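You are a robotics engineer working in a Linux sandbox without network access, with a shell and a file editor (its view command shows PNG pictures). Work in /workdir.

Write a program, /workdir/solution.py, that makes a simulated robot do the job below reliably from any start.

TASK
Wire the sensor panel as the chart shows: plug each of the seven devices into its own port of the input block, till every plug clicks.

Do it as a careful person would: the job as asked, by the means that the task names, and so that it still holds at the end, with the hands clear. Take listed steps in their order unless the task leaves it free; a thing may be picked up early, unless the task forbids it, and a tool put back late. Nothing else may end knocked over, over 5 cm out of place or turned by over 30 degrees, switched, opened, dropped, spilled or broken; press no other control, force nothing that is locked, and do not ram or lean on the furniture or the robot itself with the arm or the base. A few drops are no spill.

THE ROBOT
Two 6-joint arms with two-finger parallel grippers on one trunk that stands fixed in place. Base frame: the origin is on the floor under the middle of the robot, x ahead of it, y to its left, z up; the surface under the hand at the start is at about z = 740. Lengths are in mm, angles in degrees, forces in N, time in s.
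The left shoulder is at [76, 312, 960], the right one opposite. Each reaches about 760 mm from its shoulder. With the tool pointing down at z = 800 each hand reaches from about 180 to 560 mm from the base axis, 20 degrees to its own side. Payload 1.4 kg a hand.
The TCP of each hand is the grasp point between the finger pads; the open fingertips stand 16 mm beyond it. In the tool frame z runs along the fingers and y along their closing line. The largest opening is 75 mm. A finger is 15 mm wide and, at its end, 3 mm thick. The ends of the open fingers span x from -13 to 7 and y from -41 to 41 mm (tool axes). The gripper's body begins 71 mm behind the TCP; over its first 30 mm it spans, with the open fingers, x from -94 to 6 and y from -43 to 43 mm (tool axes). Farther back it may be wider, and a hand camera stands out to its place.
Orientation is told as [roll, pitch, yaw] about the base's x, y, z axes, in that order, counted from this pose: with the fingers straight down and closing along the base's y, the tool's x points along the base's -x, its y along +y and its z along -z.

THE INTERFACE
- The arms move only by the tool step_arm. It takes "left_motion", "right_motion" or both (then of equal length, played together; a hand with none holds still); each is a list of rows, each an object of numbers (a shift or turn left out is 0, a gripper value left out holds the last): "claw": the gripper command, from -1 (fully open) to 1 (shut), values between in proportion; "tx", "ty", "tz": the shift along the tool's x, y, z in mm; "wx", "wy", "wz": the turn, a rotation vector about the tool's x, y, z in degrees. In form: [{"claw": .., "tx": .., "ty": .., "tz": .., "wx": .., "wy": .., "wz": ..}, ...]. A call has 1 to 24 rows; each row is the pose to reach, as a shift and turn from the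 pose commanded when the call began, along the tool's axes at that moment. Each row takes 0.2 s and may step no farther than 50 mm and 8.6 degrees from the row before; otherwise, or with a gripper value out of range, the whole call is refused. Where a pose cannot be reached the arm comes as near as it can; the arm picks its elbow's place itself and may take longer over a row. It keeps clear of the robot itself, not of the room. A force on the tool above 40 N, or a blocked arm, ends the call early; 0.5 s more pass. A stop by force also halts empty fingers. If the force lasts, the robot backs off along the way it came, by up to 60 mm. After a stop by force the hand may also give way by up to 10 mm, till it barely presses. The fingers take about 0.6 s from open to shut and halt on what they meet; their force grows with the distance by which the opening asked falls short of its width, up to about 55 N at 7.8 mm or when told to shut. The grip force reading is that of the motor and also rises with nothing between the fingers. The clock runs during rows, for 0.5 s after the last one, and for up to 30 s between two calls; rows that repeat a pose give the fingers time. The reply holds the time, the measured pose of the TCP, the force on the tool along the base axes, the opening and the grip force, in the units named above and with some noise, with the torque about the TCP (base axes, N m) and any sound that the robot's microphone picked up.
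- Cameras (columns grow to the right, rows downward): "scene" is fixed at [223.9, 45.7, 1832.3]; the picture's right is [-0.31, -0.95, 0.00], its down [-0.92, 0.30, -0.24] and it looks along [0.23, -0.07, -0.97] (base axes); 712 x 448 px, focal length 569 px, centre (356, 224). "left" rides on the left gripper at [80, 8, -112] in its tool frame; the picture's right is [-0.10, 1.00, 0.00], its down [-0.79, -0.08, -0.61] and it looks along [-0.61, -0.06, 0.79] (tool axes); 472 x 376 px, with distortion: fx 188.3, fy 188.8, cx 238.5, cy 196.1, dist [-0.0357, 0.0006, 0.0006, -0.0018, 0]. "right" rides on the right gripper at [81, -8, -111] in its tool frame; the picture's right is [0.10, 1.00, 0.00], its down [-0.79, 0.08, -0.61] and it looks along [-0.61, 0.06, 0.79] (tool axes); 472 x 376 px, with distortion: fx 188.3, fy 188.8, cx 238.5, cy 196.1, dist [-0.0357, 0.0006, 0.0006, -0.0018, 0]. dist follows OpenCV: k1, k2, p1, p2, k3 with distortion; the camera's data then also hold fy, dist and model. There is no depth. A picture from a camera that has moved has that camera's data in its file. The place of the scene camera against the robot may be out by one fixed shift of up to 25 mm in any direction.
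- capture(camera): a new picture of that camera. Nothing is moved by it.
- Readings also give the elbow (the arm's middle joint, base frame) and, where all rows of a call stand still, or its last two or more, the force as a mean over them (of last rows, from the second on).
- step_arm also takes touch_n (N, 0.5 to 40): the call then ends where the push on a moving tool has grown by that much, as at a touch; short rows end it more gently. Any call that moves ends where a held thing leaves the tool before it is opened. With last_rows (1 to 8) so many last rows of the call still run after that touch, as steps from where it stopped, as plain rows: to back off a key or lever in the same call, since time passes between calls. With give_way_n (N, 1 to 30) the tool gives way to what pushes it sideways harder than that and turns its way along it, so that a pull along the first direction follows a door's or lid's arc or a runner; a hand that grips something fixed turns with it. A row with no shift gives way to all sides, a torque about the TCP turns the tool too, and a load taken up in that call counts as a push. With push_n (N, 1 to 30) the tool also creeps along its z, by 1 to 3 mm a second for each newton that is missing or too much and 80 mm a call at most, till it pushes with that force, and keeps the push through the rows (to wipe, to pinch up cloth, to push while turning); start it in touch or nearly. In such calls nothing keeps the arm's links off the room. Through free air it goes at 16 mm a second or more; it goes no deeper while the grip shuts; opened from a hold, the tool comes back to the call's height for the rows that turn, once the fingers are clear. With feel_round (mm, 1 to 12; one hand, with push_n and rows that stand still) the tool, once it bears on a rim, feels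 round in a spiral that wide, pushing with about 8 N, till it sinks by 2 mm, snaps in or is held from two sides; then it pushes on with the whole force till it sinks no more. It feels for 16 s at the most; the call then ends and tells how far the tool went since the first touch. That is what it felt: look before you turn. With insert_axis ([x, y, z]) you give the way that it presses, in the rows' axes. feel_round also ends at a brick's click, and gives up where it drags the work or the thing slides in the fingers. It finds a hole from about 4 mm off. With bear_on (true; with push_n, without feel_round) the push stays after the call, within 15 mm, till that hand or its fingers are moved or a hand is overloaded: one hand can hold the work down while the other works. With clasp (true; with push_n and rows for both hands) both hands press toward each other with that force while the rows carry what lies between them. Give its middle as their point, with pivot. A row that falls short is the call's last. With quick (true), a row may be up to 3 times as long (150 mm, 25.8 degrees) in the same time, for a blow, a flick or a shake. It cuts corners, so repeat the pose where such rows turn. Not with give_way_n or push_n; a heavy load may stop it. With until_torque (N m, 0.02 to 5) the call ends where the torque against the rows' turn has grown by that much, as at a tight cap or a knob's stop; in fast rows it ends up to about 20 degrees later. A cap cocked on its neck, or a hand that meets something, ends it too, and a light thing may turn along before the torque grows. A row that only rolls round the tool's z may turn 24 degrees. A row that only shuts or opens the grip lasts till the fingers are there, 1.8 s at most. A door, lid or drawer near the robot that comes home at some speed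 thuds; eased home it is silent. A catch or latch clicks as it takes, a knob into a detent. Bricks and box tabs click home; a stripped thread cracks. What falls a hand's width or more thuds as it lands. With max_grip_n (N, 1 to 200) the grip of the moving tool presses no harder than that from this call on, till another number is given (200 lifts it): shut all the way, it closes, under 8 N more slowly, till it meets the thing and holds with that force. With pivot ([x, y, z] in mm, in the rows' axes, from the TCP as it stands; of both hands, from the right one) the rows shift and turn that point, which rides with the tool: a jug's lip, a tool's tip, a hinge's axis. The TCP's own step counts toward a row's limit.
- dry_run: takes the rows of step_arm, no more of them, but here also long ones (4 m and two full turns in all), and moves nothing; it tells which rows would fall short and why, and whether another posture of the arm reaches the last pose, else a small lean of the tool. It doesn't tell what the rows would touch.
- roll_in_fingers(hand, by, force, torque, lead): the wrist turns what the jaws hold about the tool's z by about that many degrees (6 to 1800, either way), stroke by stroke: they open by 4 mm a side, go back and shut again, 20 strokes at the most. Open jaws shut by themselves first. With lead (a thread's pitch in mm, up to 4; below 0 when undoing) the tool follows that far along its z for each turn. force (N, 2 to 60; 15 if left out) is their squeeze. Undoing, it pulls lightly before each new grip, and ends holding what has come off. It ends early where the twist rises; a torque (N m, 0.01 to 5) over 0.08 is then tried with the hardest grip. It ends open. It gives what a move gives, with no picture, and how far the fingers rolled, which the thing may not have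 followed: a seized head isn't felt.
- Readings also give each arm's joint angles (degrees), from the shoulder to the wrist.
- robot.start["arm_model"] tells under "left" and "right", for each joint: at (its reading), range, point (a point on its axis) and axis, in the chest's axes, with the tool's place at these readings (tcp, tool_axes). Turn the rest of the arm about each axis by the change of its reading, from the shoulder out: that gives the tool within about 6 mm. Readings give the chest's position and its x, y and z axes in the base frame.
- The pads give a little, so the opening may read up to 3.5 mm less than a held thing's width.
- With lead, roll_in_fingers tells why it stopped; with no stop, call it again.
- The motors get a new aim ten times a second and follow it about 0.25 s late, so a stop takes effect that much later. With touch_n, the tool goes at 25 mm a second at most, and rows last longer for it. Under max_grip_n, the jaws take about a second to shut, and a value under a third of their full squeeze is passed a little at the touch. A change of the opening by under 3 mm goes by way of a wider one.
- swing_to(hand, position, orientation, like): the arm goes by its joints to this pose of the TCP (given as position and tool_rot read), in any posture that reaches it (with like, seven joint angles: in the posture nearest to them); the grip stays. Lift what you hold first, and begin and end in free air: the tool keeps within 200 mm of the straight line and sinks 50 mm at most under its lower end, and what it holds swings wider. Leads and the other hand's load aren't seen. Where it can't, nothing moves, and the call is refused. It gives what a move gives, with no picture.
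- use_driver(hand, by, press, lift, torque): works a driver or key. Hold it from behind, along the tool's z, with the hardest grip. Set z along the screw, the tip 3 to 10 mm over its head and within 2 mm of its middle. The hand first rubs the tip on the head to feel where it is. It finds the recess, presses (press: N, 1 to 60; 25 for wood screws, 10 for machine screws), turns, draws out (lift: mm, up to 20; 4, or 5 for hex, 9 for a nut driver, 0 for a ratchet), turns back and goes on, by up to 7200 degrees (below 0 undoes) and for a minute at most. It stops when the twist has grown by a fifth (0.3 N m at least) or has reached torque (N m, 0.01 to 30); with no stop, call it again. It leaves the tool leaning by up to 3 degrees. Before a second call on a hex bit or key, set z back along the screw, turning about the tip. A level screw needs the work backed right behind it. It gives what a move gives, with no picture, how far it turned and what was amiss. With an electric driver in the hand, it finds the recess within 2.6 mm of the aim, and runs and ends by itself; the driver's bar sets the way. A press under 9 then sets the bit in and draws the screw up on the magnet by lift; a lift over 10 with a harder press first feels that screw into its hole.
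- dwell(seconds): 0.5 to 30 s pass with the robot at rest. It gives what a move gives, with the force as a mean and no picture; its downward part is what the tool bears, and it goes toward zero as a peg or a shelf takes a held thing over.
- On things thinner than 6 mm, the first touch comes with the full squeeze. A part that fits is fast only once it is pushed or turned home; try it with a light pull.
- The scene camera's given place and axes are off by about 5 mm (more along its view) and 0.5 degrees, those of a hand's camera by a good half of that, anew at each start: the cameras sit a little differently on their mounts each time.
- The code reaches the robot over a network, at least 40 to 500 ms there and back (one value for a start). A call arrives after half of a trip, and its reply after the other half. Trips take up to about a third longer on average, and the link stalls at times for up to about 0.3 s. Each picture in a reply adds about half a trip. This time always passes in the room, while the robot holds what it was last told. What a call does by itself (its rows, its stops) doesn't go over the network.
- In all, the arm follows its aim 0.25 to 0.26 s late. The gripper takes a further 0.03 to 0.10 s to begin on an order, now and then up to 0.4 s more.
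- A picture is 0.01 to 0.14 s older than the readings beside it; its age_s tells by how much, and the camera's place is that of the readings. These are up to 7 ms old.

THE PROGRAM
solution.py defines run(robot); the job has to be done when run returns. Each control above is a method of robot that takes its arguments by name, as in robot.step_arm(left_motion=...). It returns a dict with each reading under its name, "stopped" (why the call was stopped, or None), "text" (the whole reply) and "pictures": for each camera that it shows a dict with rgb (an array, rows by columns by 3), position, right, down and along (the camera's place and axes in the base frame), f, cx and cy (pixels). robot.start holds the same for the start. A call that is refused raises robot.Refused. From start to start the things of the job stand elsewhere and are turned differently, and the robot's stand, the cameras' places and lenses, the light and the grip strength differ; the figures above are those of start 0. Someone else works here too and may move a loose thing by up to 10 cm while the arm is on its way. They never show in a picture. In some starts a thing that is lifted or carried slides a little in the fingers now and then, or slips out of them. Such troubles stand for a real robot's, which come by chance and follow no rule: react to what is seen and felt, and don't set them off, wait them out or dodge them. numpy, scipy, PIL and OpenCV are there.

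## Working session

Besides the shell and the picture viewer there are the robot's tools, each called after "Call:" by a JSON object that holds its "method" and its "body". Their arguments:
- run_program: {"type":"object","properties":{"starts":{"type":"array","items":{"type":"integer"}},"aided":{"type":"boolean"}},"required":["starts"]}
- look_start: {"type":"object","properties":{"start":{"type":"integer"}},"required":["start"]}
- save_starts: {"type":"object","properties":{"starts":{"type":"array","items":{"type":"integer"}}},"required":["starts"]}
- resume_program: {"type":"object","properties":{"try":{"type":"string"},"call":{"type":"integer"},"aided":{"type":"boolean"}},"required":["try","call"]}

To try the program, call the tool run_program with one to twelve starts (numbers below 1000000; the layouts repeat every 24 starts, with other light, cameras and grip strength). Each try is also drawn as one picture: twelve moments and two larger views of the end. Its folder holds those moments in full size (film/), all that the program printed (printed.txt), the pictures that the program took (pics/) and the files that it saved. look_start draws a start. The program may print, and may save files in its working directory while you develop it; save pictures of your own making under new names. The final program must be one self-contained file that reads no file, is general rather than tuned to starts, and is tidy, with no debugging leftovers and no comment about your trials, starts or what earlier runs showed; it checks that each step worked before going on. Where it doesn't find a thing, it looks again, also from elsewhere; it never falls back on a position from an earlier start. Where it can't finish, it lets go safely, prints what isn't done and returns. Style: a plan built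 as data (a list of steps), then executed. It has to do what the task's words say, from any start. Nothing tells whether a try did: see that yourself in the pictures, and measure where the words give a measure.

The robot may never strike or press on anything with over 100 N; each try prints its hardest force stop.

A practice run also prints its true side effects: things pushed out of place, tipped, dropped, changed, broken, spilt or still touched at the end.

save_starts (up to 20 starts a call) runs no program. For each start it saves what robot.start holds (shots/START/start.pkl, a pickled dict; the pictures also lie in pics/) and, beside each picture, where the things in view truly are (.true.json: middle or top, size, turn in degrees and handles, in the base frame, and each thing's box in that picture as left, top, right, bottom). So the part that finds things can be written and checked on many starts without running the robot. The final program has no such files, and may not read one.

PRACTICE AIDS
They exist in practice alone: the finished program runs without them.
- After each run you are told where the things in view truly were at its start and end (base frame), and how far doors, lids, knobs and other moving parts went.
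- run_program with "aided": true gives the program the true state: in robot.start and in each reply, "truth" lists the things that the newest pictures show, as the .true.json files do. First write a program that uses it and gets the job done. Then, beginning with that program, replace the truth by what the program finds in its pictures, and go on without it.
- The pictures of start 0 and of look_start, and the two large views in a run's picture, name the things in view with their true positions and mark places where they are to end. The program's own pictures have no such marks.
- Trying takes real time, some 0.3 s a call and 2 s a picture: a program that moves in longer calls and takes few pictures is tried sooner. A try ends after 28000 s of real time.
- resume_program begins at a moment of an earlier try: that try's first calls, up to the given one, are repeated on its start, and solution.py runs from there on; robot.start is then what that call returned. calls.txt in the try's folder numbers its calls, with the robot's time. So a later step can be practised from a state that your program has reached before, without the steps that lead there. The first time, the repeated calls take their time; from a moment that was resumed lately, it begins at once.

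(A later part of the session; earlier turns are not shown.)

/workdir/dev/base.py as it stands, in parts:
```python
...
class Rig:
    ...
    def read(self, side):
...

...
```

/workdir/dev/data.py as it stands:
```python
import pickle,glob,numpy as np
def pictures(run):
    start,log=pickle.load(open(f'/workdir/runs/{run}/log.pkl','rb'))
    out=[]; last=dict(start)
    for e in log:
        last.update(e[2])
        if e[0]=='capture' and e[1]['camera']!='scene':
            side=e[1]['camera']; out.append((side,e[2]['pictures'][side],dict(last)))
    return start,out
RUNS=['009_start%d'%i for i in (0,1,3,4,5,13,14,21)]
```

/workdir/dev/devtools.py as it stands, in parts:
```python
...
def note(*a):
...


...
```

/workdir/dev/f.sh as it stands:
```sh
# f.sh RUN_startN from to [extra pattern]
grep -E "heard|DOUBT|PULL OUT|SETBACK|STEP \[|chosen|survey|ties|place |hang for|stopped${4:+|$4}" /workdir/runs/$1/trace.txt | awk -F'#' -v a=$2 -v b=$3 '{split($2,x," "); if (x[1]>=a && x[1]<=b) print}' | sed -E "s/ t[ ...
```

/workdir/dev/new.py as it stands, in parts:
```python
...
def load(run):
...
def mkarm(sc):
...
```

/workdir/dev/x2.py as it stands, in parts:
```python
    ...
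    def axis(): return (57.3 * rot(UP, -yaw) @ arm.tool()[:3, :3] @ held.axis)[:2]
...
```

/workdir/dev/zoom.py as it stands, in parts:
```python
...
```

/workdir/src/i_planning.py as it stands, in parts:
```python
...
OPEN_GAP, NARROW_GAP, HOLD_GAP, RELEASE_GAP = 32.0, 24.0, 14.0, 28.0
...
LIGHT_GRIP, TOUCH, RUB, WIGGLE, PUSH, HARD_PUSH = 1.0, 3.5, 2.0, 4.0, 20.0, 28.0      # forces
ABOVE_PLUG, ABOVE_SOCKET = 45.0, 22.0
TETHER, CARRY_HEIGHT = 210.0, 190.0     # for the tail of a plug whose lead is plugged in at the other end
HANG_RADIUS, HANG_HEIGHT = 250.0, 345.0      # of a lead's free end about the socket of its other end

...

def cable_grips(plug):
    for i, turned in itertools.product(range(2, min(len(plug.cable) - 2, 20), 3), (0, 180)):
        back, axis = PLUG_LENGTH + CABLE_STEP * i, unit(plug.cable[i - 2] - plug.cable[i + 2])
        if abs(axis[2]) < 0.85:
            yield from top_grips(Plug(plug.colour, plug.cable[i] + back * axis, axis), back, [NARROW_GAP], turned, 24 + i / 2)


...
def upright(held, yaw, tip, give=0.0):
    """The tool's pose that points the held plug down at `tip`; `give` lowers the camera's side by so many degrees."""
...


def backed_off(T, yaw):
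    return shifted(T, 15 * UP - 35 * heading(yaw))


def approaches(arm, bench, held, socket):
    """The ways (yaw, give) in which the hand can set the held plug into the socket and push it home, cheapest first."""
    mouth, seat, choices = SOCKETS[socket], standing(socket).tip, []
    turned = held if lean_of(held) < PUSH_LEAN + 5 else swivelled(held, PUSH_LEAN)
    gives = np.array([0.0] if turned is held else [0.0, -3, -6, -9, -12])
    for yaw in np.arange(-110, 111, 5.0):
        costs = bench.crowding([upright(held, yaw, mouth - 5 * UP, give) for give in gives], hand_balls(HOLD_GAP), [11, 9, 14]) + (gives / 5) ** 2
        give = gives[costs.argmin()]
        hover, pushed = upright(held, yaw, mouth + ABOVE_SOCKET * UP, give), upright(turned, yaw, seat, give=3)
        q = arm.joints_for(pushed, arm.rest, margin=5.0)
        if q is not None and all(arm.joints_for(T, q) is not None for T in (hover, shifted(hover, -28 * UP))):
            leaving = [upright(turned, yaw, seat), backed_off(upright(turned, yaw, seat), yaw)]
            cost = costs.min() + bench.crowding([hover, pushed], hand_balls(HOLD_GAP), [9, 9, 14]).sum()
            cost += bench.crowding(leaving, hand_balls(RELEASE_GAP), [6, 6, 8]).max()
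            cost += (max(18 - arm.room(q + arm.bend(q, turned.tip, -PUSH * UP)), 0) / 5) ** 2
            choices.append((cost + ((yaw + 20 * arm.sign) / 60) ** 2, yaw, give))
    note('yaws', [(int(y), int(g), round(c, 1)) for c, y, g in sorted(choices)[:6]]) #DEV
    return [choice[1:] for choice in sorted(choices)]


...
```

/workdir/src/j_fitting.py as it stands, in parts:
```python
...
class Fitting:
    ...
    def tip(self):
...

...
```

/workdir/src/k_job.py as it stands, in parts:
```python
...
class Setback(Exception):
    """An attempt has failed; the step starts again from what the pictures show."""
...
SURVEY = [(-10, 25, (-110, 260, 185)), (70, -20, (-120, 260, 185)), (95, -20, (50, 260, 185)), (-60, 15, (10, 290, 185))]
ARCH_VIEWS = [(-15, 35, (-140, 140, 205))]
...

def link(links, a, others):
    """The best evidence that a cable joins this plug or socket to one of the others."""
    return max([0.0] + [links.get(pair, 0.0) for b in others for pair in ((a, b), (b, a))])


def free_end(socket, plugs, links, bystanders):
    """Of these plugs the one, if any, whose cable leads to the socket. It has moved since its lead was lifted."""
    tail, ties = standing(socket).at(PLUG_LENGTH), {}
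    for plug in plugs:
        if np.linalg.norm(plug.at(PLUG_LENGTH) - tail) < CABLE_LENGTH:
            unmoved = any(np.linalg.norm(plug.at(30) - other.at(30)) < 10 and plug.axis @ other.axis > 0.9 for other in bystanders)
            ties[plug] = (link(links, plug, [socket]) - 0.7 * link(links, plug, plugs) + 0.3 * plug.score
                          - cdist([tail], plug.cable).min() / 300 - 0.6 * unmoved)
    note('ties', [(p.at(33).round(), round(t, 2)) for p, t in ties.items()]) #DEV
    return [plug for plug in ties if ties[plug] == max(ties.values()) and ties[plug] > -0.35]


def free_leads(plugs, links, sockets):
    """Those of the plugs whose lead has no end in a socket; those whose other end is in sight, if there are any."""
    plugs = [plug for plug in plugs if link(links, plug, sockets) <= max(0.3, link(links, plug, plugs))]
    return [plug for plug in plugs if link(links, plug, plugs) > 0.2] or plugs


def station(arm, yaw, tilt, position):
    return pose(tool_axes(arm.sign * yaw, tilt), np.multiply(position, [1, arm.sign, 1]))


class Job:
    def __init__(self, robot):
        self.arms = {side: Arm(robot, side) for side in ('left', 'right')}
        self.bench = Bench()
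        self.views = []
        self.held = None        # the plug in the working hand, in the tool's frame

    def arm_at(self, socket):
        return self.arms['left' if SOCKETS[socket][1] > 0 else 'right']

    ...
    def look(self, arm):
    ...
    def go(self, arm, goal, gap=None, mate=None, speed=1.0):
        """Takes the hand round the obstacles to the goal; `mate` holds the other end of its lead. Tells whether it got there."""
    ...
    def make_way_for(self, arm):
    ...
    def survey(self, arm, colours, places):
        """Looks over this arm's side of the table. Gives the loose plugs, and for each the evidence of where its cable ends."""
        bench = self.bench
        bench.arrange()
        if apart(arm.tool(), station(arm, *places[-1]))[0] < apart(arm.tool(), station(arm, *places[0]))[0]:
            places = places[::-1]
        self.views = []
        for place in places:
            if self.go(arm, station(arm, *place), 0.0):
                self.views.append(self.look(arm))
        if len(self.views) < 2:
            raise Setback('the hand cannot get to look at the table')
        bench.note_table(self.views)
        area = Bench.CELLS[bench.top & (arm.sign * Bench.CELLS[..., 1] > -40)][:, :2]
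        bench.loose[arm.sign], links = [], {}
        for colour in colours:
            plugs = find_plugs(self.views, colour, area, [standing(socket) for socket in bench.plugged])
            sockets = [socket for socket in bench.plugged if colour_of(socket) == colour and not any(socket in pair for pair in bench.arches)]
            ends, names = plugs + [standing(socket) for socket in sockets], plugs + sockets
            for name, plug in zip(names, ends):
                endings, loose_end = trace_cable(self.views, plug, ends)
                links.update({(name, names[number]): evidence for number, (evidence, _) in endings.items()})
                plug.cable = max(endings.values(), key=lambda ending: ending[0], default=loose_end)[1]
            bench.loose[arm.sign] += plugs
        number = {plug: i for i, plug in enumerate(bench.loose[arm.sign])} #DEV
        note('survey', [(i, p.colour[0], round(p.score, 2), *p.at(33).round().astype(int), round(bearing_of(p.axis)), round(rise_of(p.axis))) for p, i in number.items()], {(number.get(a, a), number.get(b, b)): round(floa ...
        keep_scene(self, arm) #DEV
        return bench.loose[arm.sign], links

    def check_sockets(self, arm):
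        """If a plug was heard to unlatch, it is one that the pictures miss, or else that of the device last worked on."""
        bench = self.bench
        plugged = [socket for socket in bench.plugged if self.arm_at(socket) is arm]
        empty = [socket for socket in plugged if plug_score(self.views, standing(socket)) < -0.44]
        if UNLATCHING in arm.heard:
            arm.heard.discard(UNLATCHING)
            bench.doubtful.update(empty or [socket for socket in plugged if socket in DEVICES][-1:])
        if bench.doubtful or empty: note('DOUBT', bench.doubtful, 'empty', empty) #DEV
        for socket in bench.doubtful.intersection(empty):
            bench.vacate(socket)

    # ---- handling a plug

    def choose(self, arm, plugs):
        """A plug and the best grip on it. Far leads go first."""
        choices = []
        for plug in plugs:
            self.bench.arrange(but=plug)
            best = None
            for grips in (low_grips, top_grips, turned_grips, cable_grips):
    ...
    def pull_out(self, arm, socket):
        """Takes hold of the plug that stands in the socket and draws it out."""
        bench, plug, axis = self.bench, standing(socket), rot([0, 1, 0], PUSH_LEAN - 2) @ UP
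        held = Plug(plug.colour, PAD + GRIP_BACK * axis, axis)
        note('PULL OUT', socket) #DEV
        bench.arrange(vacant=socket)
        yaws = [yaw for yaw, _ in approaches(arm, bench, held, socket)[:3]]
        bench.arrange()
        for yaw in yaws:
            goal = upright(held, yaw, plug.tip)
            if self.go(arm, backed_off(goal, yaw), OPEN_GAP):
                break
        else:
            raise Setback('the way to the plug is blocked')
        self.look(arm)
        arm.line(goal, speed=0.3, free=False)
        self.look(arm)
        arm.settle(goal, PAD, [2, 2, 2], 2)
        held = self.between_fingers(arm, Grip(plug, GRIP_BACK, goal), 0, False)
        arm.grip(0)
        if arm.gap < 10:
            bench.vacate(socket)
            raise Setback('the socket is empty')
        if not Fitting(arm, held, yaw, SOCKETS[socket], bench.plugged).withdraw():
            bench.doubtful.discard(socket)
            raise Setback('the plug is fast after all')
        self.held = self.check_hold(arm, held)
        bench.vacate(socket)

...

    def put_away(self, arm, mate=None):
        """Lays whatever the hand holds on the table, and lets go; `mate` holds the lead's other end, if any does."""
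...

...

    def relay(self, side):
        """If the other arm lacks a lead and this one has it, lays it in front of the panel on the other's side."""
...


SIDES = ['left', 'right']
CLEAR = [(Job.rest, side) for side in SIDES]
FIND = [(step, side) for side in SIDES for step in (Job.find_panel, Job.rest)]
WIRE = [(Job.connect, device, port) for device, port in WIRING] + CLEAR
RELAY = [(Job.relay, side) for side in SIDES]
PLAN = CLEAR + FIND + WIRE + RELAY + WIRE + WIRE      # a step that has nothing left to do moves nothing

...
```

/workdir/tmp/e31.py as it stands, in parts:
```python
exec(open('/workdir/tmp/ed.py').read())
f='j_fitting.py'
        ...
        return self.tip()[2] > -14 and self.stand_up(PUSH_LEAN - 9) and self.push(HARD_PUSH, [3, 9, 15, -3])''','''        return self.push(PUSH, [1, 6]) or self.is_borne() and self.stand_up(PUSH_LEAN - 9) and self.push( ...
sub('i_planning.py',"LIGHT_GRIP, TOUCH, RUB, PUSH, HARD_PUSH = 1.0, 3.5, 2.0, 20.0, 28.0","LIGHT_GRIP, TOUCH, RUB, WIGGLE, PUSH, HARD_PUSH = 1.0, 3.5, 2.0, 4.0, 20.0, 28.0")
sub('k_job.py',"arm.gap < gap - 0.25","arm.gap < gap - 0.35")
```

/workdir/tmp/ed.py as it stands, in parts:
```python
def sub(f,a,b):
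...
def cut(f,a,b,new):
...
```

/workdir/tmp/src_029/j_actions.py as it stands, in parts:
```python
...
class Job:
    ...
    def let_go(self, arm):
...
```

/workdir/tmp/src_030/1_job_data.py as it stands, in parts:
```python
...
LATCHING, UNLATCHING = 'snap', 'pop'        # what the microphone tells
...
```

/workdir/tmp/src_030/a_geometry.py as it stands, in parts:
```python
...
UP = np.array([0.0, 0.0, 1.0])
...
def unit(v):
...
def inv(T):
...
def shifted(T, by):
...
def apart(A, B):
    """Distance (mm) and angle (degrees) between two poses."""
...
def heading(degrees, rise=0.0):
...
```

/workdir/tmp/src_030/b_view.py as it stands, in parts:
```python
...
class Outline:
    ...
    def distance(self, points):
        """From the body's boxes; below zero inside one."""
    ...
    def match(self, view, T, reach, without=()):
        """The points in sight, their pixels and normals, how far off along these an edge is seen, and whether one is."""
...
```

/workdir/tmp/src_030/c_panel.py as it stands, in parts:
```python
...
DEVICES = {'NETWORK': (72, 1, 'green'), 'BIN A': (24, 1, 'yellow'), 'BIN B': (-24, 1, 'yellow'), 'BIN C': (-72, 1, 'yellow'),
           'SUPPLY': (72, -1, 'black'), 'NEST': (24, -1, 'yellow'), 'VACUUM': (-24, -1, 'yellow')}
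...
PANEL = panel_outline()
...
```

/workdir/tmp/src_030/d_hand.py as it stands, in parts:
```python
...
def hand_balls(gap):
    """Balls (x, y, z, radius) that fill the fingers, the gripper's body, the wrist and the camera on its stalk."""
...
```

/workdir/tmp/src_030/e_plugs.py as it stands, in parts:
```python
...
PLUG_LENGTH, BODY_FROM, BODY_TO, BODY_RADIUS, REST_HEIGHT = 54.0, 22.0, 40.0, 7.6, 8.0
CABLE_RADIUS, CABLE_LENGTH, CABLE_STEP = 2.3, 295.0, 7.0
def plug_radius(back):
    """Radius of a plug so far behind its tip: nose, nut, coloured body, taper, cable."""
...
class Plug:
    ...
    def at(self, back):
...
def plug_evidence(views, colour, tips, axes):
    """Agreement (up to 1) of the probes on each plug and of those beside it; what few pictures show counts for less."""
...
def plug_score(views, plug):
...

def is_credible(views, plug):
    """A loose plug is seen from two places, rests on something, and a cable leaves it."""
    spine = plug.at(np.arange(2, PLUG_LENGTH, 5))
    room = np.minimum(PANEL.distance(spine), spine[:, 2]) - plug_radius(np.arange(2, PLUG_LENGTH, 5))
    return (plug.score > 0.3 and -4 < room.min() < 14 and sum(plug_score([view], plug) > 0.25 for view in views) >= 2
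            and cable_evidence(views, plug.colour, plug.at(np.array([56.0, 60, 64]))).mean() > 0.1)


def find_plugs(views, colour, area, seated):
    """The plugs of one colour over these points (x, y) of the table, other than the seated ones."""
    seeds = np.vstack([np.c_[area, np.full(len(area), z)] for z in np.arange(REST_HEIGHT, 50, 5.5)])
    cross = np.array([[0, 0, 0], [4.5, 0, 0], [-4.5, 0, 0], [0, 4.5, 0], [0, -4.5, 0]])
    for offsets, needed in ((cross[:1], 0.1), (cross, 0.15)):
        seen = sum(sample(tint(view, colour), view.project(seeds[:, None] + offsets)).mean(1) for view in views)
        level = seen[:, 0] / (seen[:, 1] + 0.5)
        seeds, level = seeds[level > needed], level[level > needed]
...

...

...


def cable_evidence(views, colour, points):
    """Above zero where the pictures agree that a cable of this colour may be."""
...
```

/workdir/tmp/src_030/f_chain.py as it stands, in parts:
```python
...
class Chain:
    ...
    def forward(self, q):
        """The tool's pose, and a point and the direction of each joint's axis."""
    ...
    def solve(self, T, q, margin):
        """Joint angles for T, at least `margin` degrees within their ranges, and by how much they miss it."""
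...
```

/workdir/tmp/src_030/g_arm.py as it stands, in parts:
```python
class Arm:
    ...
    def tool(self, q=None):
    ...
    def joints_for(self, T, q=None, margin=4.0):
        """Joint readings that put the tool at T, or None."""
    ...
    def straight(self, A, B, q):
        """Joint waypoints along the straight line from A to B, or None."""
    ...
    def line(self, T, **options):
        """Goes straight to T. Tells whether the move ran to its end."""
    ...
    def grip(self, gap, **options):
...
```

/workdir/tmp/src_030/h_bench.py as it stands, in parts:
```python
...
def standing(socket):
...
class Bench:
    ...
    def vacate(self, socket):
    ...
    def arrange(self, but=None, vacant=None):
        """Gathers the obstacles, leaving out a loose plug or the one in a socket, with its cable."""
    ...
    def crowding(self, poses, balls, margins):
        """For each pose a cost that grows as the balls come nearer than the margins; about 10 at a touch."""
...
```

```bash
cd /workdir; cp -r src tmp/src_031; cat > tmp/q1.py <<'E'
import re,glob,numpy as np
def nums(s): return [float(x) for x in re.findall(r'-?\d+\.?\d*(?:e-?\d+)?',s)]
rows=[]
for d in sorted(glob.glob('/workdir/runs/031*')+glob.glob('/workdir/runs/030*')+glob.glob('/workdir/runs/029*')):
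    L=[re.match(r'#(\d+) t\d+ c\d+ +(.*)',l) for l in open(d+'/trace.txt')]; L=[m.groups() for m in L if m]
    L=[(c,t) for c,t in L if t.startswith(('lowered','lean','pressed','pulled','back test','stood','SETBACK','=== '))]
    for i,(c,t) in enumerate(L):
        if t.startswith('lowered'):
            n=nums(t); j=i+1
            if L[j][1].startswith('back'): j+=1
            if L[j][1].startswith('lean'):
                s=nums(L[j][1])[1]; k=j+1; p=0; ok=False
                while k<len(L) and L[k][1].startswith(('pressed','stood')):
                    p+=L[k][1].startswith('pressed'); ok|=L[k][1].endswith('True'); k+=1
                rows.append((n[0],n[1],n[2],n[2]-n[3],s,p,ok))
R=np.array(rows,float); np.set_printoptions(precision=1,suppress=True,linewidth=200)
print(len(R)); print(np.percentile(R[:,0],[0,2,10,50,90,98,100]))
print(R[(R[:,0]>3.8)|(R[:,6]==0)][np.argsort(R[(R[:,0]>3.8)|(R[:,6]==0)][:,0])])
E
python3 tmp/q1.py; sed -i 's/-dp\/300//' tmp/f2.py; python3 tmp/f2.py; cat dev/new.py | head -40
```

```text
375
[-13.8  -4.   -2.5  -0.7   1.2   2.8   5.3]
[[-13.8   2.1 -11.4 -11.1 -30.    6.    0. ]
 [-11.1  -0.8 -20.2 -18.6 -20.    6.    0. ]
 [-10.2  -3.6  -5.3  -4.9 -20.    6.    0. ]
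 [ -8.4   3.6  -0.4  -3.7 -18.    6.    0. ]
 [ -6.3   0.5  -5.8  -4.6 -13.    6.    0. ]
 [ -5.    0.3 -14.8 -15.4 -13.    6.    0. ]
 [ -4.3  -0.5  -5.5  -3.2  -7.    0.    0. ]
 [ -3.5   0.4  -5.5  -4.8  -9.    6.    0. ]
 [ -3.    1.1  -5.7  -5.1  -7.    6.    0. ]
 [ -1.9  -1.2 -10.3  -8.5  -6.    6.    0. ]
 [ -1.3   0.6  -4.6  -4.2  -5.    6.    0. ]
 [ -1.2   0.5 -13.5 -10.2  -5.    6.    0. ]
 [ -0.9  -1.9  -5.5  -3.4  -4.    6.    0. ]
 [ -0.9   0.1  -4.3  -3.9  -2.    6.    0. ]
 [ -0.9  -3.6  -0.4  -4.5  -6.    6.    0. ]
 [ -0.7  -0.3  -2.9  -3.8  -1.    7.    0. ]
 [ -0.5  -0.2  -3.4  -2.5  -1.    3.    0. ]
 [ -0.1  -0.2  -4.   -4.1   0.    3.    0. ]
 [ -0.1   0.4  -7.   -7.4  -4.    6.    0. ]
 [  0.4  -2.3  -4.8  -2.7   1.    0.    0. ]
 [  2.2  -0.3  -4.3  -4.    0.    6.    0. ]
 [  3.1   0.7  -5.8  -3.2   2.    6.    0. ]
 [  5.   -0.2  -6.7  -6.4   5.    1.    1. ]
 [  5.3  -1.5  -2.8  -2.7   9.    5.    0. ]]
9_start10 627 BIN A (np.float64(-0.42), [-14, 276, 11], 's0.64 m0.0 loss0.2 dc115 u0 dp49 o1.0') (np.float64(-0.93), [-6, 310, 8], 's0.72 m0.0 loss0.3 dc110 u1 dp60 o1.0')
9_start11 626 BIN A (np.float64(-0.3), [17, 227, 9], 's0.64 m0.0 loss0.2 dc24 u0 dp126 o0.0') (np.float64(-0.71), [48, 185, 18], 's0.62 m0.0 loss0.2 dc7 u1 dp170 o0.9')
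9_start11 643 BIN A (np.float64(-0.15), [16, 227, 10], 's0.65 m0.0 loss0.0 dc34 u0 dp126 o0.0') (np.float64(-0.55), [49, 184, 18], 's0.63 m0.0 loss0.0 dc15 u1 dp170 o0.8')
9_start11 664 BIN A (np.float64(-0.19), [17, 227, 10], 's0.64 m0.0 loss0.0 dc43 u0 dp126 o0.0') (np.float64(-0.56), [48, 185, 18], 's0.62 m0.0 loss0.0 dc16 u1 dp170 o0.8')
9_start11 685 BIN A (np.float64(-0.17), [16, 228, 10], 's0.64 m0.0 loss0.0 dc37 u0 dp126 o0.0') (np.float64(-0.56), [48, 185, 18], 's0.62 m0.0 loss0.0 dc13 u1 dp169 o0.8')
9_start11 707 BIN A (np.float64(-0.1), [17, 227, 10], 's0.64 m0.0 loss0.0 dc17 u0 dp126 o0.0') (np.float64(-0.56), [48, 185, 18], 's0.61 m0.0 loss0.0 dc13 u1 dp170 o0.8')
9_start11 728 BIN A (np.float64(-0.19), [16, 228, 10], 's0.63 m0.0 loss0.0 dc40 u0 dp126 o0.0') (np.float64(-0.57), [48, 185, 18], 's0.61 m0.0 loss0.0 dc14 u1 dp170 o0.8')
9_start11 749 BIN A (np.float64(-0.33), [17, 227, 10], 's0.64 m0.0 loss0.2 dc44 u0 dp126 o0.0') (np.float64(-0.69), [48, 185, 18], 's0.62 m0.0 loss0.2 dc14 u1 dp170 o0.8')
9_start11 770 BIN A (np.float64(-0.19), [17, 227, 9], 's0.64 m0.0 loss0.0 dc40 u0 dp126 o0.0') (np.float64(-0.57), [49, 184, 18], 's0.61 m0.0 loss0.0 dc16 u1 dp170 o0.9')
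9_start22 440 BIN A (np.float64(-0.06), [56, 277, 8], 's0.70 m0.0 loss0.0 dc67 u0 dp87 o0.8') (np.float64(-0.47), [-121, -41, 8], 's0.65 m0.0 loss0.0 dc174 u0 dp356 o0.8')
9_start8 136 NETWORK
9_start8 149 NETWORK
9_start8 162 NETWORK
9_start8 175 NETWORK
9_start8 188 NETWORK
9_start8 201 NETWORK
9_start8 214 NETWORK
1_start24 174 SUPPLY (np.float64(0.18), [-59, -247, 8], 's0.74 m0.0 loss0.0 dc14 u0 dp6 o0.9') (np.float64(-0.35), [29, -220, 11], 's0.32 m0.0 loss0.0 dc15 u0 dp94 o0.4')
1_start24 431 BIN A (np.float64(-0.23), [0, 294, 9], 's0.73 m0.0 loss0.0 dc138 u0 dp80 o1.0') (np.float64(-0.65), [-55, 294, 8], 's0.77 m0.0 loss0.6 dc136 u0 dp29 o0.8')
1_start24 455 BIN A (np.float64(-0.17), [0, 294, 9], 's0.79 m0.0 loss0.0 dc139 u0 dp80 o1.0') (np.float64(-0.59), [-55, 294, 8], 's0.83 m0.0 loss0.6 dc136 u0 dp29 o0.8')
1_start26 523 BIN C (np.float64(0.12), [-79, 244, 8], 's0.78 m0.0 loss0.0 dc41 u0 dp67 o0.9') (np.float64(-0.23), [-51, 175, 34], 's0.52 m0.0 loss0.0 dc59 u0 dp141 o0.7')
1_start30 206 NETWORK (np.float64(-0.37), [-48, 249, 14], 's0.70 m0.0 loss0.0 dc142 u0 dp17 o0.5')
1_start30 297 NETWORK (np.float64(-0.33), [-90, 218, 18], 's0.75 m0.0 loss0.0 dc136 u0 dp66 o0.4')
1_start34 576 BIN C (np.float64(-0.19), [-114, 262, 8], 's0.79 m0.0 loss0.0 dc97 u0 dp41 o0.2') (np.float64(-0.57), [17, 214, 15], 's0.36 m0.0 loss0.0 dc90 u0 dp165 o0.3')
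1_start34 588 BIN C (np.float64(-0.18), [-114, 262, 8], 's0.82 m0.0 loss0.0 dc101 u0 dp41 o0.2') (np.float64(-0.57), [17, 214, 16], 's0.37 m0.0 loss0.0 dc91 u0 dp165 o0.3')
[ 13.  35.  68. 126.]
import glob,os,sys,pickle,time
sys.path.insert(0,'/workdir/dev')
for _f in sorted(glob.glob('/workdir/src/*.py')):
    exec(compile(open(_f).read(),_f,'exec'))
from data import *
from zoom import zoom
np.set_printoptions(precision=2,suppress=True,linewidth=200)
def tile(ims,cols):
    h=max(i.shape[0] for i in ims); w=max(i.shape[1] for i in ims)
    rows=(len(ims)+cols-1)//cols
    M=np.zeros((rows*h,cols*w,3),np.uint8)
    for k,i in enumerate(ims): M[(k//cols)*h:(k//cols)*h+i.shape[0],(k%cols)*w:(k%cols)*w+i.shape[1]]=i
    return M
def bgr(view,s=1):
    return cv2.resize(np.ascontiguousarray(view.rgb[:,:,::-1]).clip(0,255).astype(np.uint8),None,fx=s,fy=s,interpolation=cv2.INTER_CUBIC)
def overlay(view,M,T,s=2,without=()):
    im=bgr(view,s)
    idx,uv,n,off,found=M.match(view,T,2,without)
    for p,o,f in zip(uv,off,found):
        cv2.circle(im,tuple(((p+0.5)*s-0.5).round().astype(int)),1,(0,255,0) if f and abs(o)<0.8 else (0,0,255),-1)
    return im
def reading_of(rep,side):
    return pose(Rotation.from_euler('xyz',rep[side+'_tool_rot'],degrees=True).as_matrix()@DOWN_POSE,rep[side+'_position'])
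def load(run):
    f=open(glob.glob(f'/workdir/runs/{run}/views.pkl')[0] if '_' in run else run,'rb'); views={}; scenes={}
    while True:
        try: k,d=pickle.load(f)
        except Exception: break
        if k!='move': (views if k=='view' else scenes)[d['call']]=d
    return views,scenes
def mkview(d):
    T=d['told']
    v=View(dict(rgb=d['rgb'],f=d['focus'][0],fy=d['focus'][1],cx=d['centre'][0],cy=d['centre'][1],dist=d['dist'],right=T[:3,0],down=T[:3,1],along=T[:3,2],position=T[:3,3]))
    v.T=d['T']; v.blind=v.cover(hand_silhouette(d['gap']),2,d['mount']); v.table_level=d['level']; v.call=d['call']; v.locked=d['locked']
    return v
def mkarm(sc):
    a=Arm.__new__(Arm); vars(a).update(sc['arm']); a.chain=Chain.__new__(Chain); vars(a.chain).update(sc['chain']); return a
def draw_plug(im,v,p,s,col=(0,0,255)):
    toward=v.T[:3,3]-p.at(30); side=unit(np.cross(p.axis,toward))
    b=np.array([0,10.9,11,21.9,22,40,54]); r=plug_radius(b)
```

```bash
cd /workdir; cat > tmp/e32.py <<'E'
exec(open('/workdir/tmp/ed.py').read())
# ghosts
cut('e_plugs.py','def is_credible','def find_plugs','''def is_credible(views, plug):
    """A loose plug is seen from two places, rests on something, and a cable leaves it. Cables aloft may cross and look like one."""
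    spine = plug.at(np.arange(2, PLUG_LENGTH, 5))
    room = np.minimum(PANEL.distance(spine), spine[:, 2]) - plug_radius(np.arange(2, PLUG_LENGTH, 5))
    aloft = PANEL.distance(plug.at(30)[None])[0] < 12 or plug.at(30)[2] > 22
    return (plug.score > (0.48 if aloft else 0.3) and -4 < room.min() < 14 and sum(plug_score([view], plug) > 0.25 for view in views) >= 2
            and cable_evidence(views, plug.colour, plug.at(np.array([56.0, 60, 64]))).mean() > 0.1)


def is_missing(views, plug):
    """Whether the plug's colour is lacking where it should be. Dark plugs show poorly against the panel."""
    return plug_evidence(views, plug.colour, plug.tip[None], plug.axis[None])[0, 0] < {'yellow': -0.1, 'green': -0.68, 'black': -0.6}[plug.colour]


''')
sub('i_planning.py','''def cable_grips(plug):
''','''def cable_grips(plug):
    """Grips on the cable, where it lies on the table."""
''')
sub('i_planning.py',"if abs(axis[2]) < 0.85:","if plug.cable[i, 2] < 12 and PANEL.distance(plug.cable[i:i + 1])[0] > 10:")
# sockets
cut('k_job.py','    def check_sockets','    # ---- handling a plug','''    def check_sockets(self, arm):
        """Notes the sockets that the last survey shows empty. If none is, a plug heard to unlatch is that of the latest device."""
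        bench = self.bench
        plugged = [socket for socket in bench.plugged if self.arm_at(socket) is arm]
        empty = [socket for socket in plugged if is_missing(self.views, standing(socket))]
        if UNLATCHING in arm.heard and not empty:
            bench.doubtful.update([socket for socket in plugged if socket in DEVICES][-1:])
        arm.heard.discard(UNLATCHING)
        if bench.doubtful or empty: note('DOUBT', bench.doubtful, 'empty', empty) #DEV
        for socket in empty:
            bench.vacate(socket)

''')
cut('k_job.py','def link(','def free_leads','''def link(links, a, others):
    """The best evidence that a cable joins this plug or socket to one of the others."""
    return max([0.0] + [links.get(pair, 0.0) for b in others for pair in ((a, b), (b, a))])


def claim(links, plug, plugs):
    """How much another plug needs this one as the other end of its lead. Cables are traced from both ends, which must agree."""
    def mutual(a, b):
        return max(0.0, (links.get((a, b), 0.0) + links.get((b, a), 0.0)) / 2)
    return max([0.0] + [mutual(plug, other) - 0.7 * max(mutual(other, rival) for rival in plugs if rival is not plug)
                        for other in plugs if other is not plug])


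def free_end(socket, plugs, links, bystanders):
    """Of these plugs the one, if any, whose cable leads to the socket. It has moved since its lead was lifted."""
    tail, ties = standing(socket).at(PLUG_LENGTH), {}
    for plug in plugs:
        if np.linalg.norm(plug.at(PLUG_LENGTH) - tail) < CABLE_LENGTH:
            unmoved = any(np.linalg.norm(plug.at(30) - other.at(30)) < 10 and plug.axis @ other.axis > 0.9 for other in bystanders)
            outward = unit((plug.at(30) - tail) * [1, 1, 0]) @ plug.axis
            ties[plug] = (0.7 * (link(links, plug, [socket]) - claim(links, plug, plugs)) + plug.score + 0.2 * outward
                          - cdist([tail], plug.cable).min() / 300 - 0.6 * unmoved)
    note('ties', [(p.at(33).round(), round(t, 2)) for p, t in ties.items()]) #DEV
    return [plug for plug in ties if ties[plug] == max(ties.values()) and ties[plug] > (0.15 if len(plugs) > 1 else -0.3)]


''')
sub('k_job.py','''            if self.go(arm, station(arm, *place), 0.0):
                self.views.append(self.look(arm))
''','''            if self.go(arm, station(arm, *place), 0.0 if arm.tool()[2, 3] > 150 else None):
                if arm.gap > 5:
                    arm.grip(0)
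                self.views.append(self.look(arm))
''')
sub('k_job.py','''    def relay(self, side):''','''    def inspect(self, side):
        """Looks whether the plugs on this side are still in their sockets."""
        arm = self.arms[side]
        self.make_way_for(arm)
        try:
            self.survey(arm, [], SURVEY + ARCH_VIEWS)
        except Setback:
            return False
        self.check_sockets(arm)
        return True

    def relay(self, side):''')
sub('k_job.py','''PLAN = CLEAR + FIND + WIRE + RELAY + WIRE + WIRE      # a step that has nothing left to do moves nothing''','''INSPECT = [(Job.inspect, side) for side in SIDES]
PLAN = CLEAR + FIND + WIRE + RELAY + WIRE + INSPECT + WIRE      # a step that has nothing left to do moves nothing''')
# pull out
sub('k_job.py','''        yaws = [yaw for yaw, _ in approaches(arm, bench, held, socket)[:3]]
        bench.arrange()
        for yaw in yaws:
''','''        yaws = [yaw for yaw, _ in approaches(arm, bench, held, socket)]
        yaws.sort(key=lambda yaw: sum(apart(T, upright(held, yaw, plug.tip))[1] < 22 for T in bench.failed_grips))
        bench.arrange()
        for yaw in yaws[:3]:
''')
sub('k_job.py','''            raise Setback('the socket is empty')
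''','''            raise Setback('the socket is empty')
        if arm.gap > HOLD_GAP + 0.9:
            bench.failed_grips.append(goal)
            self.let_go(arm, yaw)
            raise Setback('a cable is caught with the plug')
''')
sub('k_job.py','''        self.held = None
        arm.grip(RELEASE_GAP)
        arm.line(backed_off(arm.tool(), yaw), speed=0.5)
        if not latched:''','''        self.let_go(arm, yaw)
        if not latched:''')
sub('k_job.py','''    def put_away(self, arm, mate=None):''','''    def let_go(self, arm, yaw):
        """Leaves a plug that stands in a socket."""
        self.held = None
        arm.grip(RELEASE_GAP)
        any(arm.line(backed_off(arm.tool(), yaw, *retreat), speed=0.5) for retreat in RETREATS)

    def put_away(self, arm, mate=None):''')
cut('i_planning.py','def backed_off','def approaches','''def backed_off(T, yaw, back=35, up=15):
    return shifted(T, up * UP - back * heading(yaw))


''')
sub('i_planning.py','''ABOVE_PLUG, ABOVE_SOCKET = 45.0, 22.0
''','''ABOVE_PLUG, ABOVE_SOCKET = 45.0, 22.0
RETREATS = [(35, 15), (28, 0), (25, 35), (15, 20), (0, 40)]       # back and up, from a plug in a socket
''')
sub('i_planning.py','''            cost += bench.crowding(leaving, hand_balls(RELEASE_GAP), [6, 6, 8]).max()
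''','''            cost += bench.crowding(leaving, hand_balls(RELEASE_GAP), [6, 6, 8]).max() + 4 * (arm.joints_for(leaving[1], q) is None)
''')
E
python3 tmp/e32.py; grep -n "line unreachable" runs/031*/trace.txt runs/030*/trace.txt | head; W=200 dev/f.sh 031_start28 340 380 "unreach|follow|before"
```

```text
runs/031_start26/trace.txt:1018:#711 t1808 c301 line unreachable
runs/031_start26/trace.txt:1020:#711 t1808 c301 line unreachable
runs/031_start26/trace.txt:1021:#711 t1808 c301 line unreachable
runs/031_start26/trace.txt:1025:#713 t1811 c301 line unreachable
runs/031_start28/trace.txt:453:#314 t694 c117 line unreachable
runs/031_start28/trace.txt:506:#347 t770 c129 line unreachable
runs/031_start28/trace.txt:809:#563 t1246 c200 line unreachable
runs/031_start29/trace.txt:856:#602 t1304 c213 line unreachable
runs/031_start32/trace.txt:160:#112 t274 c48 line unreachable
runs/031_start32/trace.txt:162:#113 t276 c48 line unreachable
#340 before yaw 20.0 give 0.0 tip [-7.2 -0.2 8.2]
#341 follow 0 miss [-0.2 0.16 0.2 -0.13 -0.06 -0. ] way [ 1. 1. 1. -1. 1. 1.] sag [ 0.08 0.26 -0.15 -0.57 -0.32 0.08] stick [0.7 1. 1. 1.6 1.1 1.2] q [ 4. 10. 166. -56. 77. -10.] F [0.3,-1.3,4.8]
#342 follow 0 miss [ 0.12 -0.52 -0.78 0.46 0.15 -0.34] way [ 1. 1. -1. 1. 1. 1.] sag [ 0.08 0.26 -0.15 -0.57 -0.32 0.08] stick [0.7 1. 1. 1.6 1.1 1.2] q [ 5. 12. 164. -55. 78. -9.] F [-8.7,-4.4,7.0]
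#345 right F [-0.1,0.6,10.1] gap 14.6 [heard: snap]
#347 line unreachable
#348 right F [-2.9,-2.6,-4.1] gap 14.1 [heard: pop]
#348 follow 1 miss [ 0.1 -0.3 -0.6 1.1 0.9 0.5] way [0. 0. 0. 0. 0. 0.] sag [ 0.08 0.26 -0.15 -0.57 -0.32 0.08] stick [0.7 1. 1. 1.6 1.1 1.2] q [ 11. -34. 141. 37. 88. -6.] F [-2.9,-2.6,-4.1]
#350 follow 1 miss [-0.26 -0.76 0.66 -0.51 -0.37 -0.54] way [-1. 1. -1. 1. 1. -1.] sag [ 0.14 0.11 -0.42 -0.06 0.12 0.32] stick [0.7 1. 1. 1.6 1.1 1.2] q [-15. 24. 86. 64. 77. -77.] F [-8.8,3.7,-3.7]
#353 follow 1 miss [ 0.08 0.33 -0.77 0.56 -0.04 -0.06] way [ 1. 1. -1. 1. -1. 1.] sag [ 0. -0.25 -0.08 -0.29 -0.06 0.04] stick [0.7 1. 1. 1.6 1.1 1.3] q [-23. 40. 68. 76. 72. 69.] F [-12.2,3.8,-3.1]
#355 follow 1 miss [ 0.23 0.05 0.32 0.16 -0.34 -0.05] way [-1. -1. 1. -1. 1. -1.] sag [ 0.04 -0.07 -0.42 -0. -0.07 0.01] stick [0.7 1. 1. 1.6 1.1 1.3] q [-31. 17. 104. 73. 80. 35.] F [6.9,-3.8,-0.5]
#357 follow 1 miss [-0.16 -0.42 0.34 -0.16 -0.02 -0.15] way [-1. -1. 1. -1. -1. -1.] sag [ 0.14 -0.04 -0.24 0.07 -0.22 -0.01] stick [0.7 1. 1. 1.6 1.1 1.3] q [-19. -13. 129. 41. 79. -29.] F [5.5,-1.1,
#358 survey [(0,y,0.8,-86,-235,8,-168,0),(1,y,0.56,50,-289,8,155,0)] {(0,1): 0.82,(1,0): 0.81}
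#358 DOUBT {VACUUM} empty [VACUUM]
#358 === STEP [VACUUM]
#358 chosen [ 63. 0. -10. 32.]
#359 right F [-7.7,-0.8,1.3] gap 32.5 [heard: thud]
#359 follow 1 miss [ 0.06 -0.45 0.41 -0.45 0.08 0.1 ] way [ 1. 1. -1. 1. 1. 1.] sag [ 0.06 -0.22 -0.06 -0.01 -0.2 -0.08] stick [0.7 1. 1.1 1.6 1.1 1.3] q [-6. 48. 89. 68. 95. -9.] F [-7.7,-0.8,1.3]
#360 SETBACK VACUUM the plug is not where it was
#362 follow 1 miss [ 0.07 0.07 -0.11 -0.01 -0.04 0.05] way [-0. -1. -1. 1. 0. -0.] sag [ 0.08 -0.41 0.13 -0.21 -0.15 -0.03] stick [0.7 1. 1. 1.6 1.1 1.3] q [-6. 43. 87. 76. 95. -9.] F [0.9,0.0,-3.7]
#363 follow 1 miss [-0.06 0.29 -0.04 0.18 0.08 0.24] way [-1. -1. 1. -1. -1. -1.] sag [ 0.1 -0.33 0.07 -0.19 -0.15 -0. ] stick [0.7 1. 1. 1.6 1.1 1.3] q [-20. -14. 129. 41. 79. -30.] F [5.1,-0.3,2.0]
#365 follow 1 miss [-0.15 -0. 0.02 -0.22 0.01 -0.09] way [-1. 1. -1. 1. -1. 1.] sag [ 0.07 -0.17 0.05 -0.09 -0.1 0.11] stick [0.7 1. 1. 1.5 1.1 1.3] q [-31. 17. 104. 74. 79. 35.] F [-5.3,3.8,-2.6]
#367 follow 1 miss [-0.14 -0.34 0.55 -0.44 0.07 0.34] way [ 1. 1. -1. 1. -1. 1.] sag [-0.01 -0.15 0.05 -0.18 -0.09 0.06] stick [0.8 1. 1. 1.5 1.1 1.3] q [-23. 41. 67. 77. 72. 69.] F [-10.6,2.9,-2.0]
#370 follow 1 miss [-0.1 -0.12 -0.58 0.71 -0.59 -0.99] way [0. 0. 0. 0. 0. 0.] sag [-0.07 -0.29 0.3 -0.36 -0.04 0.2 ] stick [0.7 0.9 1. 1.5 1. 1.3] q [-16. 24. 87. 63. 77. -76.] F [0.0,1.6,-1.8]
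#371 survey [(0,y,0.8,-41,-252,8,145,0),(1,y,0.8,-28,-326,8,86,0),(2,y,0.81,-88,-230,8,-172,0),(3,y,0.52,48,-291,8,158,0)] {(1,0): 0.78,(2,3): 0.91,(3,2): 0.85}
#371 === STEP [VACUUM]
#371 chosen [59. 0. 0. 32.]
#373 follow 1 miss [ 0.21 -0.38 0.51 -0.25 0.33 0.26] way [-1. -1. 1. -1. -1. 1.] sag [-0.11 -0.32 0. -0.01 -0.3 -0.26] stick [0.7 0.9 1. 1.5 1. 1.3] q [-40. 52. 83. 62. 67. 48.] F [6.8,-6.8,-3.5]
#375 follow 1 miss [-0.02 -0.29 0.19 -0.19 -0.01 -0.16] way [ 1. 1. 1. -1. 1. 1.] sag [-0. -0.46 0.23 -0.12 -0.12 -0.12] stick [0.7 1. 1. 1.5 1. 1.3] q [-40. 56. 84. 58. 67. 48.] F [0.7,-0.8,1.6]
#377 follow 0 miss [ 0.1 0.6 0.1 -1.2 -0. -0. ] way [ 0. 1. 1. -1. 0. 1.] sag [-0.01 -0.54 0.3 -0.19 -0.11 -0.18] stick [0.7 0.9 1. 1.5 1. 1.3] q [-40. 58. 84. 57. 67. 48.] F [-1.7,-0.6,6.1]
#380 follow 1 miss [-0.09 0.92 0.05 0.2 -0.02 -0.22] way [ 0. -1. -1. 1. -1. 1.] sag [-0.01 -0.54 0.3 -0.19 -0.11 -0.18] stick [0.7 0.9 1. 1.5 1. 1.3] q [-40. 52. 84. 60. 66. 48.] F [1.3,-1.1,-2.9]
```

```bash
cd /workdir; cat > tmp/q2.py <<'E'
exec(open('/workdir/dev/new.py').read())
exec(open('/workdir/tmp/h1.py').read().split('if __name__')[0])
for run,call,yaw in (('031_start28',343,20),):
    views,scenes=load(run); sc=scenes[max(c for c in scenes if c<call)]; arm=mkarm(sc); vars(arm).update(views[call]['state'])
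    print(arm.chain.low,arm.chain.high,arm.q)
    T=shifted(arm.tool(),-7*UP)
    for r in RETREATS+[(10,0),(0,20),(-10,40)]:
        G=backed_off(T,yaw,*r); q,m=arm.chain.solve(arm.chain.forward(arm.q)[0]@inv(arm.tool(arm.q))@G,arm.q,2.5)
        print(r,arm.straight(T,G,arm.q) is not None,q.round(),round(m,1),round(arm.room(q)))
E
python3 tmp/q2.py; grep -E "^#(33[0-9]) .*yaws" runs/031_start28/trace.txt; for a in "031_start28 555 565" "031_start29 598 604" "031_start32 106 116" "031_start26 705 715"; do echo == $a; W=170 dev/f.sh $a "unreach|before|at grip|held back"; done
```

```text
[-148.  -88.    2.  -88.    2. -118.] [173. 118. 175.  88. 178. 118.] [  4.76  11.85 163.91 -55.    77.92  -9.43]
(35, 15) True [  2.   3. 171. -53.  75. -11.] 0.0 17
(28, 0) True [  2.  12. 170. -61.  76. -11.] 0.0 22
(25, 35) True [  3.  -5. 168. -42.  76. -10.] 0.0 29
(15, 20) True [  4.   4. 167. -50.  77. -10.] 0.0 34
(0, 40) True [  5.  -1. 162. -41.  78.  -9.] 0.0 50
(10, 0) True [  4.  14. 166. -59.  77. -10.] 0.0 37
(0, 20) True [  5.   6. 164. -49.  78.  -9.] 0.0 47
(-10, 40) True [  6.   1. 160. -41.  79.  -9.] 0.1 58
#336 t743 c128 yaws [(20, 0, 0.0), (25, 0, 0.0), (30, 0, 0.0), (35, 0, 0.1), (0, 0, 0.1), (40, 0, 0.1)]
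== 031_start28 555 565
#559 survey [(0,y,0.73,-21,218,8,-81,0),(1,y,0.72,-196,251,8,-92,0),(2,y,0.78,-90,218,8,-93,0),(3,y,0.79,-154,249,8,-92,0)] {(0,2): 0.85,(1,3): 0.68,(2,0): 0.86,(3,1): 0.
#559 === STEP [BIN A]
#559 chosen [59. 0. 0. 32.]
#563 line unreachable
#564 at grip,tool off [ 1. 2.5 11.8] tips 11.7
#564 SETBACK BIN A a finger stands on something
== 031_start29 598 604
#601 survey [] {}
#601 === STEP [BIN C]
#601 SETBACK BIN C no plug can be taken
#602 line unreachable
== 031_start32 106 116
#110 survey [(0,b,0.64,195,-262,8,122,0),(1,b,0.67,158,-279,7,122,11),(2,b,0.33,298,-265,8,72,0),(3,y,0.71,37,-254,8,91,0),(4,y,0.78,-77,-273,8,81,0),(5,y,0.74,-5,-254,8,
#110 === STEP [SUPPLY]
#110 chosen [ 70. 0. 180. 32. 34.]
#112 line unreachable
#112 SETBACK SUPPLY the plug is out of reach
#113 line unreachable
== 031_start26 705 715
#707 survey [(0,y,0.37,62,75,36,-2,50),(1,y,0.35,-56,47,40,180,-7)] {}
#707 chosen [70. 8. 10. 24.]
#711 line unreachable
#711 line unreachable
#711 line unreachable
#712 at grip,tool off [-3.7 -1.3 19.3] tips 48.9
#712 SETBACK relay a finger stands on something
#713 line unreachable
```

```bash
cd /workdir; cat tmp/w1.py; python3 tmp/w1.py 031 | head -40; cat tmp/c1.py
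```

```text
exec(open('/workdir/dev/new.py').read())
import re
def nums(s): return np.array([float(x) for x in re.findall(r'-?\d+\.?\d*(?:e-?\d+)?',s)])
R=[]
for d in sorted(glob.glob('/workdir/runs/'+sys.argv[1]+'*')):
    f=open(d+'/views.pkl','rb'); views={}; moves={}; chain={}
    while True:
        try: k,x=pickle.load(f)
        except Exception: break
        if k=='view': x.pop('rgb'); views[x['call']]=x
        elif k=='move': moves[x['call']]=x
        else: chain[x['side']]=x['chain']
    for l in open(d+'/trace.txt'):
        m=re.match(r'#(\d+) t\d+ c\d+ +(.*)',l)
        if not m: continue
        c,t=int(m.group(1)),m.group(2)
        if t.startswith('=== STEP ['): sock=re.findall(r"'(.*)'",t)[0]
        if t.startswith('hold gap'): tip=nums(t)[-3:]; k=0
        if t.startswith('before'): n=nums(t); yaw=n[0]; before=n[2:]; cb=c
        if t.startswith('lowered'):
            n=nums(t); v=views[max(x for x in views if x<=cb)]; a=Arm.__new__(Arm); vars(a).update(v['state']); a.chain=Chain.__new__(Chain); vars(a.chain).update(chain[a.side])
            ms=[moves[x] for x in sorted(moves) if cb<x<=c]; out=[]
            for mv in ms:
                a.q,a.trail=mv['q'],mv['trail']; out.append(rot(UP,-yaw)@(placed(a.tool(),tip)-SOCKETS[sock]))
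            R.append((d[-2:],cb,sock,yaw,k,before,out[0],out[-1],n[:3],n[3])); k+=1
pickle.dump(R,open('/workdir/tmp/w1.pkl','wb'))
np.set_printoptions(precision=1)
for name,sel in (('right side',lambda r:r[3]>=45),('left side',lambda r:r[3]<=-45),('right',lambda r:0<r[3]<45),('left',lambda r:-45<r[3]<=0)):
    S=[r for r in R if sel(r) and r[4]==0]
    print(name,len(S),'before',np.mean([r[5] for r in S],0),'down',np.mean([r[6] for r in S],0),np.std([r[6] for r in S],0),'miss',sum(r[8][2]>r[9]-2.3 for r in S))
    if 'side' in name:
        for r in S: print('   ',r[0],r[1],r[2],r[3],r[5],r[6],r[7],r[8],r[9])
right side 16 before [-6.5 -0.2  6. ] down [-6.3 -0.9  0.7] [1.3 1.2 1.5] miss 9
    24 677 NEST 80.0 [-6.  -1.3  5.3] [-5.4 -1.9  4.3] [ 4.9 -2.9  4.7] [ 3.9 -4.   4.6] 4.3
    24 744 NEST 75.0 [-6.   0.8  6.5] [-5.5 -0.4  1. ] [ 4.7 -2.4  1.1] [ 4.1 -3.5  0.8] 1.0
    24 810 NEST 75.0 [-5.3  1.8  5.9] [-5.3  0.4  0.7] [ 4.8 -2.1  0.7] [ 4.3 -3.6  0.5] 0.7
    25 527 NEST 75.0 [-6.7 -0.8  6.2] [-6.1 -1.2  0.2] [ 1.1  0.1 -3.6] [ 0.2  0.3 -3.3] 0.2
    27 671 NEST 75.0 [-5.4 -0.2  8.1] [-6.7 -0.8 -0.4] [ 0.  -0.1 -3.8] [-0.9 -0.1 -3.5] -0.5
    28 760 NEST 75.0 [-5.5 -0.9  6.5] [-7.4 -2.1 -0.1] [ 1.5 -3.4  0.1] [-0.  -3.5 -0.5] -0.1
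    28 846 6 45.0 [-6.2 -3.3  6.7] [-4.5 -2.8  1.1] [ 6.6 -4.5  1.5] [ 5.2 -4.8  1.2] 1.1
    28 917 6 55.0 [-7.1 -1.1  4.7] [-7.3 -0.7 -0.1] [ 2.3 -2.7 -0.5] [ 0.8 -3.1  0. ] -0.1
    29 629 NEST 75.0 [-6.5  0.4  5.1] [-3.8 -1.2  4.2] [ 5.9 -2.4  0.7] [ 4.1 -3.9 -0.1] 4.2
    30 796 NEST 80.0 [-5.4 -0.1  7. ] [-6.8  0.5  0.2] [-0.2  0.2 -3.6] [-1.6 -0.2 -3.7] 0.1
    31 578 NEST 80.0 [-8.8  1.8  3. ] [-6.4 -0.7 -0.1] [-0.   0.2 -3.7] [-1.8 -0.4 -3.5] -0.2
    32 544 NEST 75.0 [-6.4  1.3  5.2] [-4.6 -2.8  1.9] [ 4.3 -4.2  0.7] [ 2.7 -6.3  0.2] 1.9
    33 590 NEST 75.0 [-6.8  0.7  6.8] [-7.8 -2.   0.7] [ 2.9 -4.2  0.4] [ 1.2 -6.9 -0.2] 0.7
    33 655 NEST 75.0 [-8.3 -1.4  5.6] [-8.7  0.4 -0.3] [ 2.1 -1.3 -0.8] [ 1.7 -4.1 -0.4] -0.3
    34 660 NEST 75.0 [-4.8  0.2  7.6] [-7.3  1.  -0.7] [-1.1 -0.8 -4.3] [-2.4  0.2 -3.9] -0.7
    35 578 NEST 80.0 [-8.2 -0.5  5.6] [-7.2  0.7 -0.7] [-0.8 -0.9 -4.1] [-1.3 -0.4 -3.2] -0.7
left side 16 before [-5.8 -0.1  6.7] down [-5.7  1.   0.2] [1.  1.1 1.4] miss 3
    24 381 BIN A -80.0 [-5.8  2.3  7.4] [-7.8  1.6 -0.1] [ 4.   3.3 -0.4] [ 5.   4.7 -0.1] -0.1
    24 514 BIN A -60.0 [-5.6  0.9  6.8] [-4.4  3.6  4.7] [ 4.1 -0.5 -1. ] [ 4.3  0.1 -0.4] 4.7
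    24 892 BIN B -55.0 [-7.3 -0.2  5.8] [-3.8  1.4  0.5] [ 1.2  0.2 -2.6] [ 2.3  0.7 -2.3] 0.5
    25 375 BIN A -75.0 [-6.3 -1.6  6.3] [-5.2  0.7  0.5] [ 0.7 -1.  -2.8] [-1.4  0.1 -3.2] 0.5
    26 403 BIN A -90.0 [-5.8 -0.7  5.4] [-6.3  0.3 -0.5] [-1.7 -0.8 -3.4] [-0.5 -0.3 -3.3] -0.5
    27 343 BIN A -75.0 [-6.3  0.6  7.4] [-5.5  0.8  0.1] [-0.4 -0.4 -3.8] [-2.2  0.  -3.2] 0.1
    28 591 BIN A -75.0 [-5.6 -0.6  7.5] [-6.4  1.5  1. ] [-2.4  1.6 -3.9] [-3.2 -0.3 -3.3] 1.0
    28 710 5 -45.0 [-7.5 -0.   6. ] [-6.4 -1.3 -2.1] [ 6.5 -3.2 -2.6] [ 6.5 -3.2 -1.1] -2.0
    29 51 NETWORK -50.0 [-5.  -0.6  7.4] [-5.7  0.7 -0.4] [-3.   0.8 -6.3] [-2.6  0.8 -5.2] -0.4
    29 522 BIN A -75.0 [-4.9  0.1  6.5] [-6.1  0.9 -0.8] [-2.4  0.1 -5.3] [-2.2  0.2 -4.2] -0.8
    30 654 BIN A -75.0 [-4.8 -0.6  7.7] [-5.5  0.  -0.3] [-0.1  0.3 -4.7] [-1.4  0.2 -3.6] -0.3
    31 411 BIN A -75.0 [-7.2 -0.7  4.3] [-5.1  2.4  1.6] [ 0.3 -0.7 -2.6] [-2.1  0.2 -2.3] 1.6
    32 393 BIN A -65.0 [-5.  -0.4  7.8] [-5.4  1.3  0.1] [-3.1 -0.5 -4.4] [-2.8  0.8 -3.7] 0.1
    33 404 BIN A -70.0 [-4.5  0.7  8.2] [-6.2  0.9 -0.9] [ 5.4  1.1 -1.5] [ 6.8  3.5 -0.4] -0.8
    34 365 BIN A -75.0 [-7.1 -2.   5.4] [-7.1  1.7 -0.6] [-0.1  0.5 -3.6] [-1.8 -0.1 -2.8] -0.5
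    35 416 BIN A -75.0 [-4.7  0.9  7.4] [-4.4 -0.5  0.4] [-1.2 -0.3 -3.3] [-3.   0.5 -3.4] 0.4
right 60 before [-6.9 -1.1  5.8] down [-5.7 -0.7  0. ] [1.1 1.2 0.9] miss 8
left 91 before [-7.   0.7  5.7] down [-5.9  0.4 -0.3] [1.  0.9 1.4] miss 5
import re,glob,ast,sys,numpy as np
for d in sorted(glob.glob('/workdir/runs/031*')):
    print('==',d[-7:])
    last={1:None,-1:None}
    for l in open(d+'/trace.txt'):
        m=re.match(r'#(\d+) t(\d+) c\d+ survey (\[.*?\]) (\{.*\})',l)
        if not m: continue
        P=ast.literal_eval(m.group(3)); L=ast.literal_eval(m.group(4))
        P=[p for p in P if p[2]>0.45 and p[1]=='y']
        if not P: continue
        sg=1 if np.mean([p[4] for p in P])>0 else -1
        U=[]
        for i,a in enumerate(P):
            for b in P[i+1:]:
                if max(L.get((a[0],b[0]),0),L.get((b[0],a[0]),0))>0.55 and abs((a[6]-b[6]+180)%360-180)<25 and np.hypot(a[3]-b[3],a[4]-b[4])<55:
                    U.append(((a[3]+b[3])//2,(a[4]+b[4])//2,a[6]))
        U=sorted(U)
        if last[sg] is None or any(min([np.hypot(u[0]-v[0],u[1]-v[1]) for v in last[sg]]+[99])>8 for u in U): print('  ',m.group(1),U)
        last[sg]=U
```

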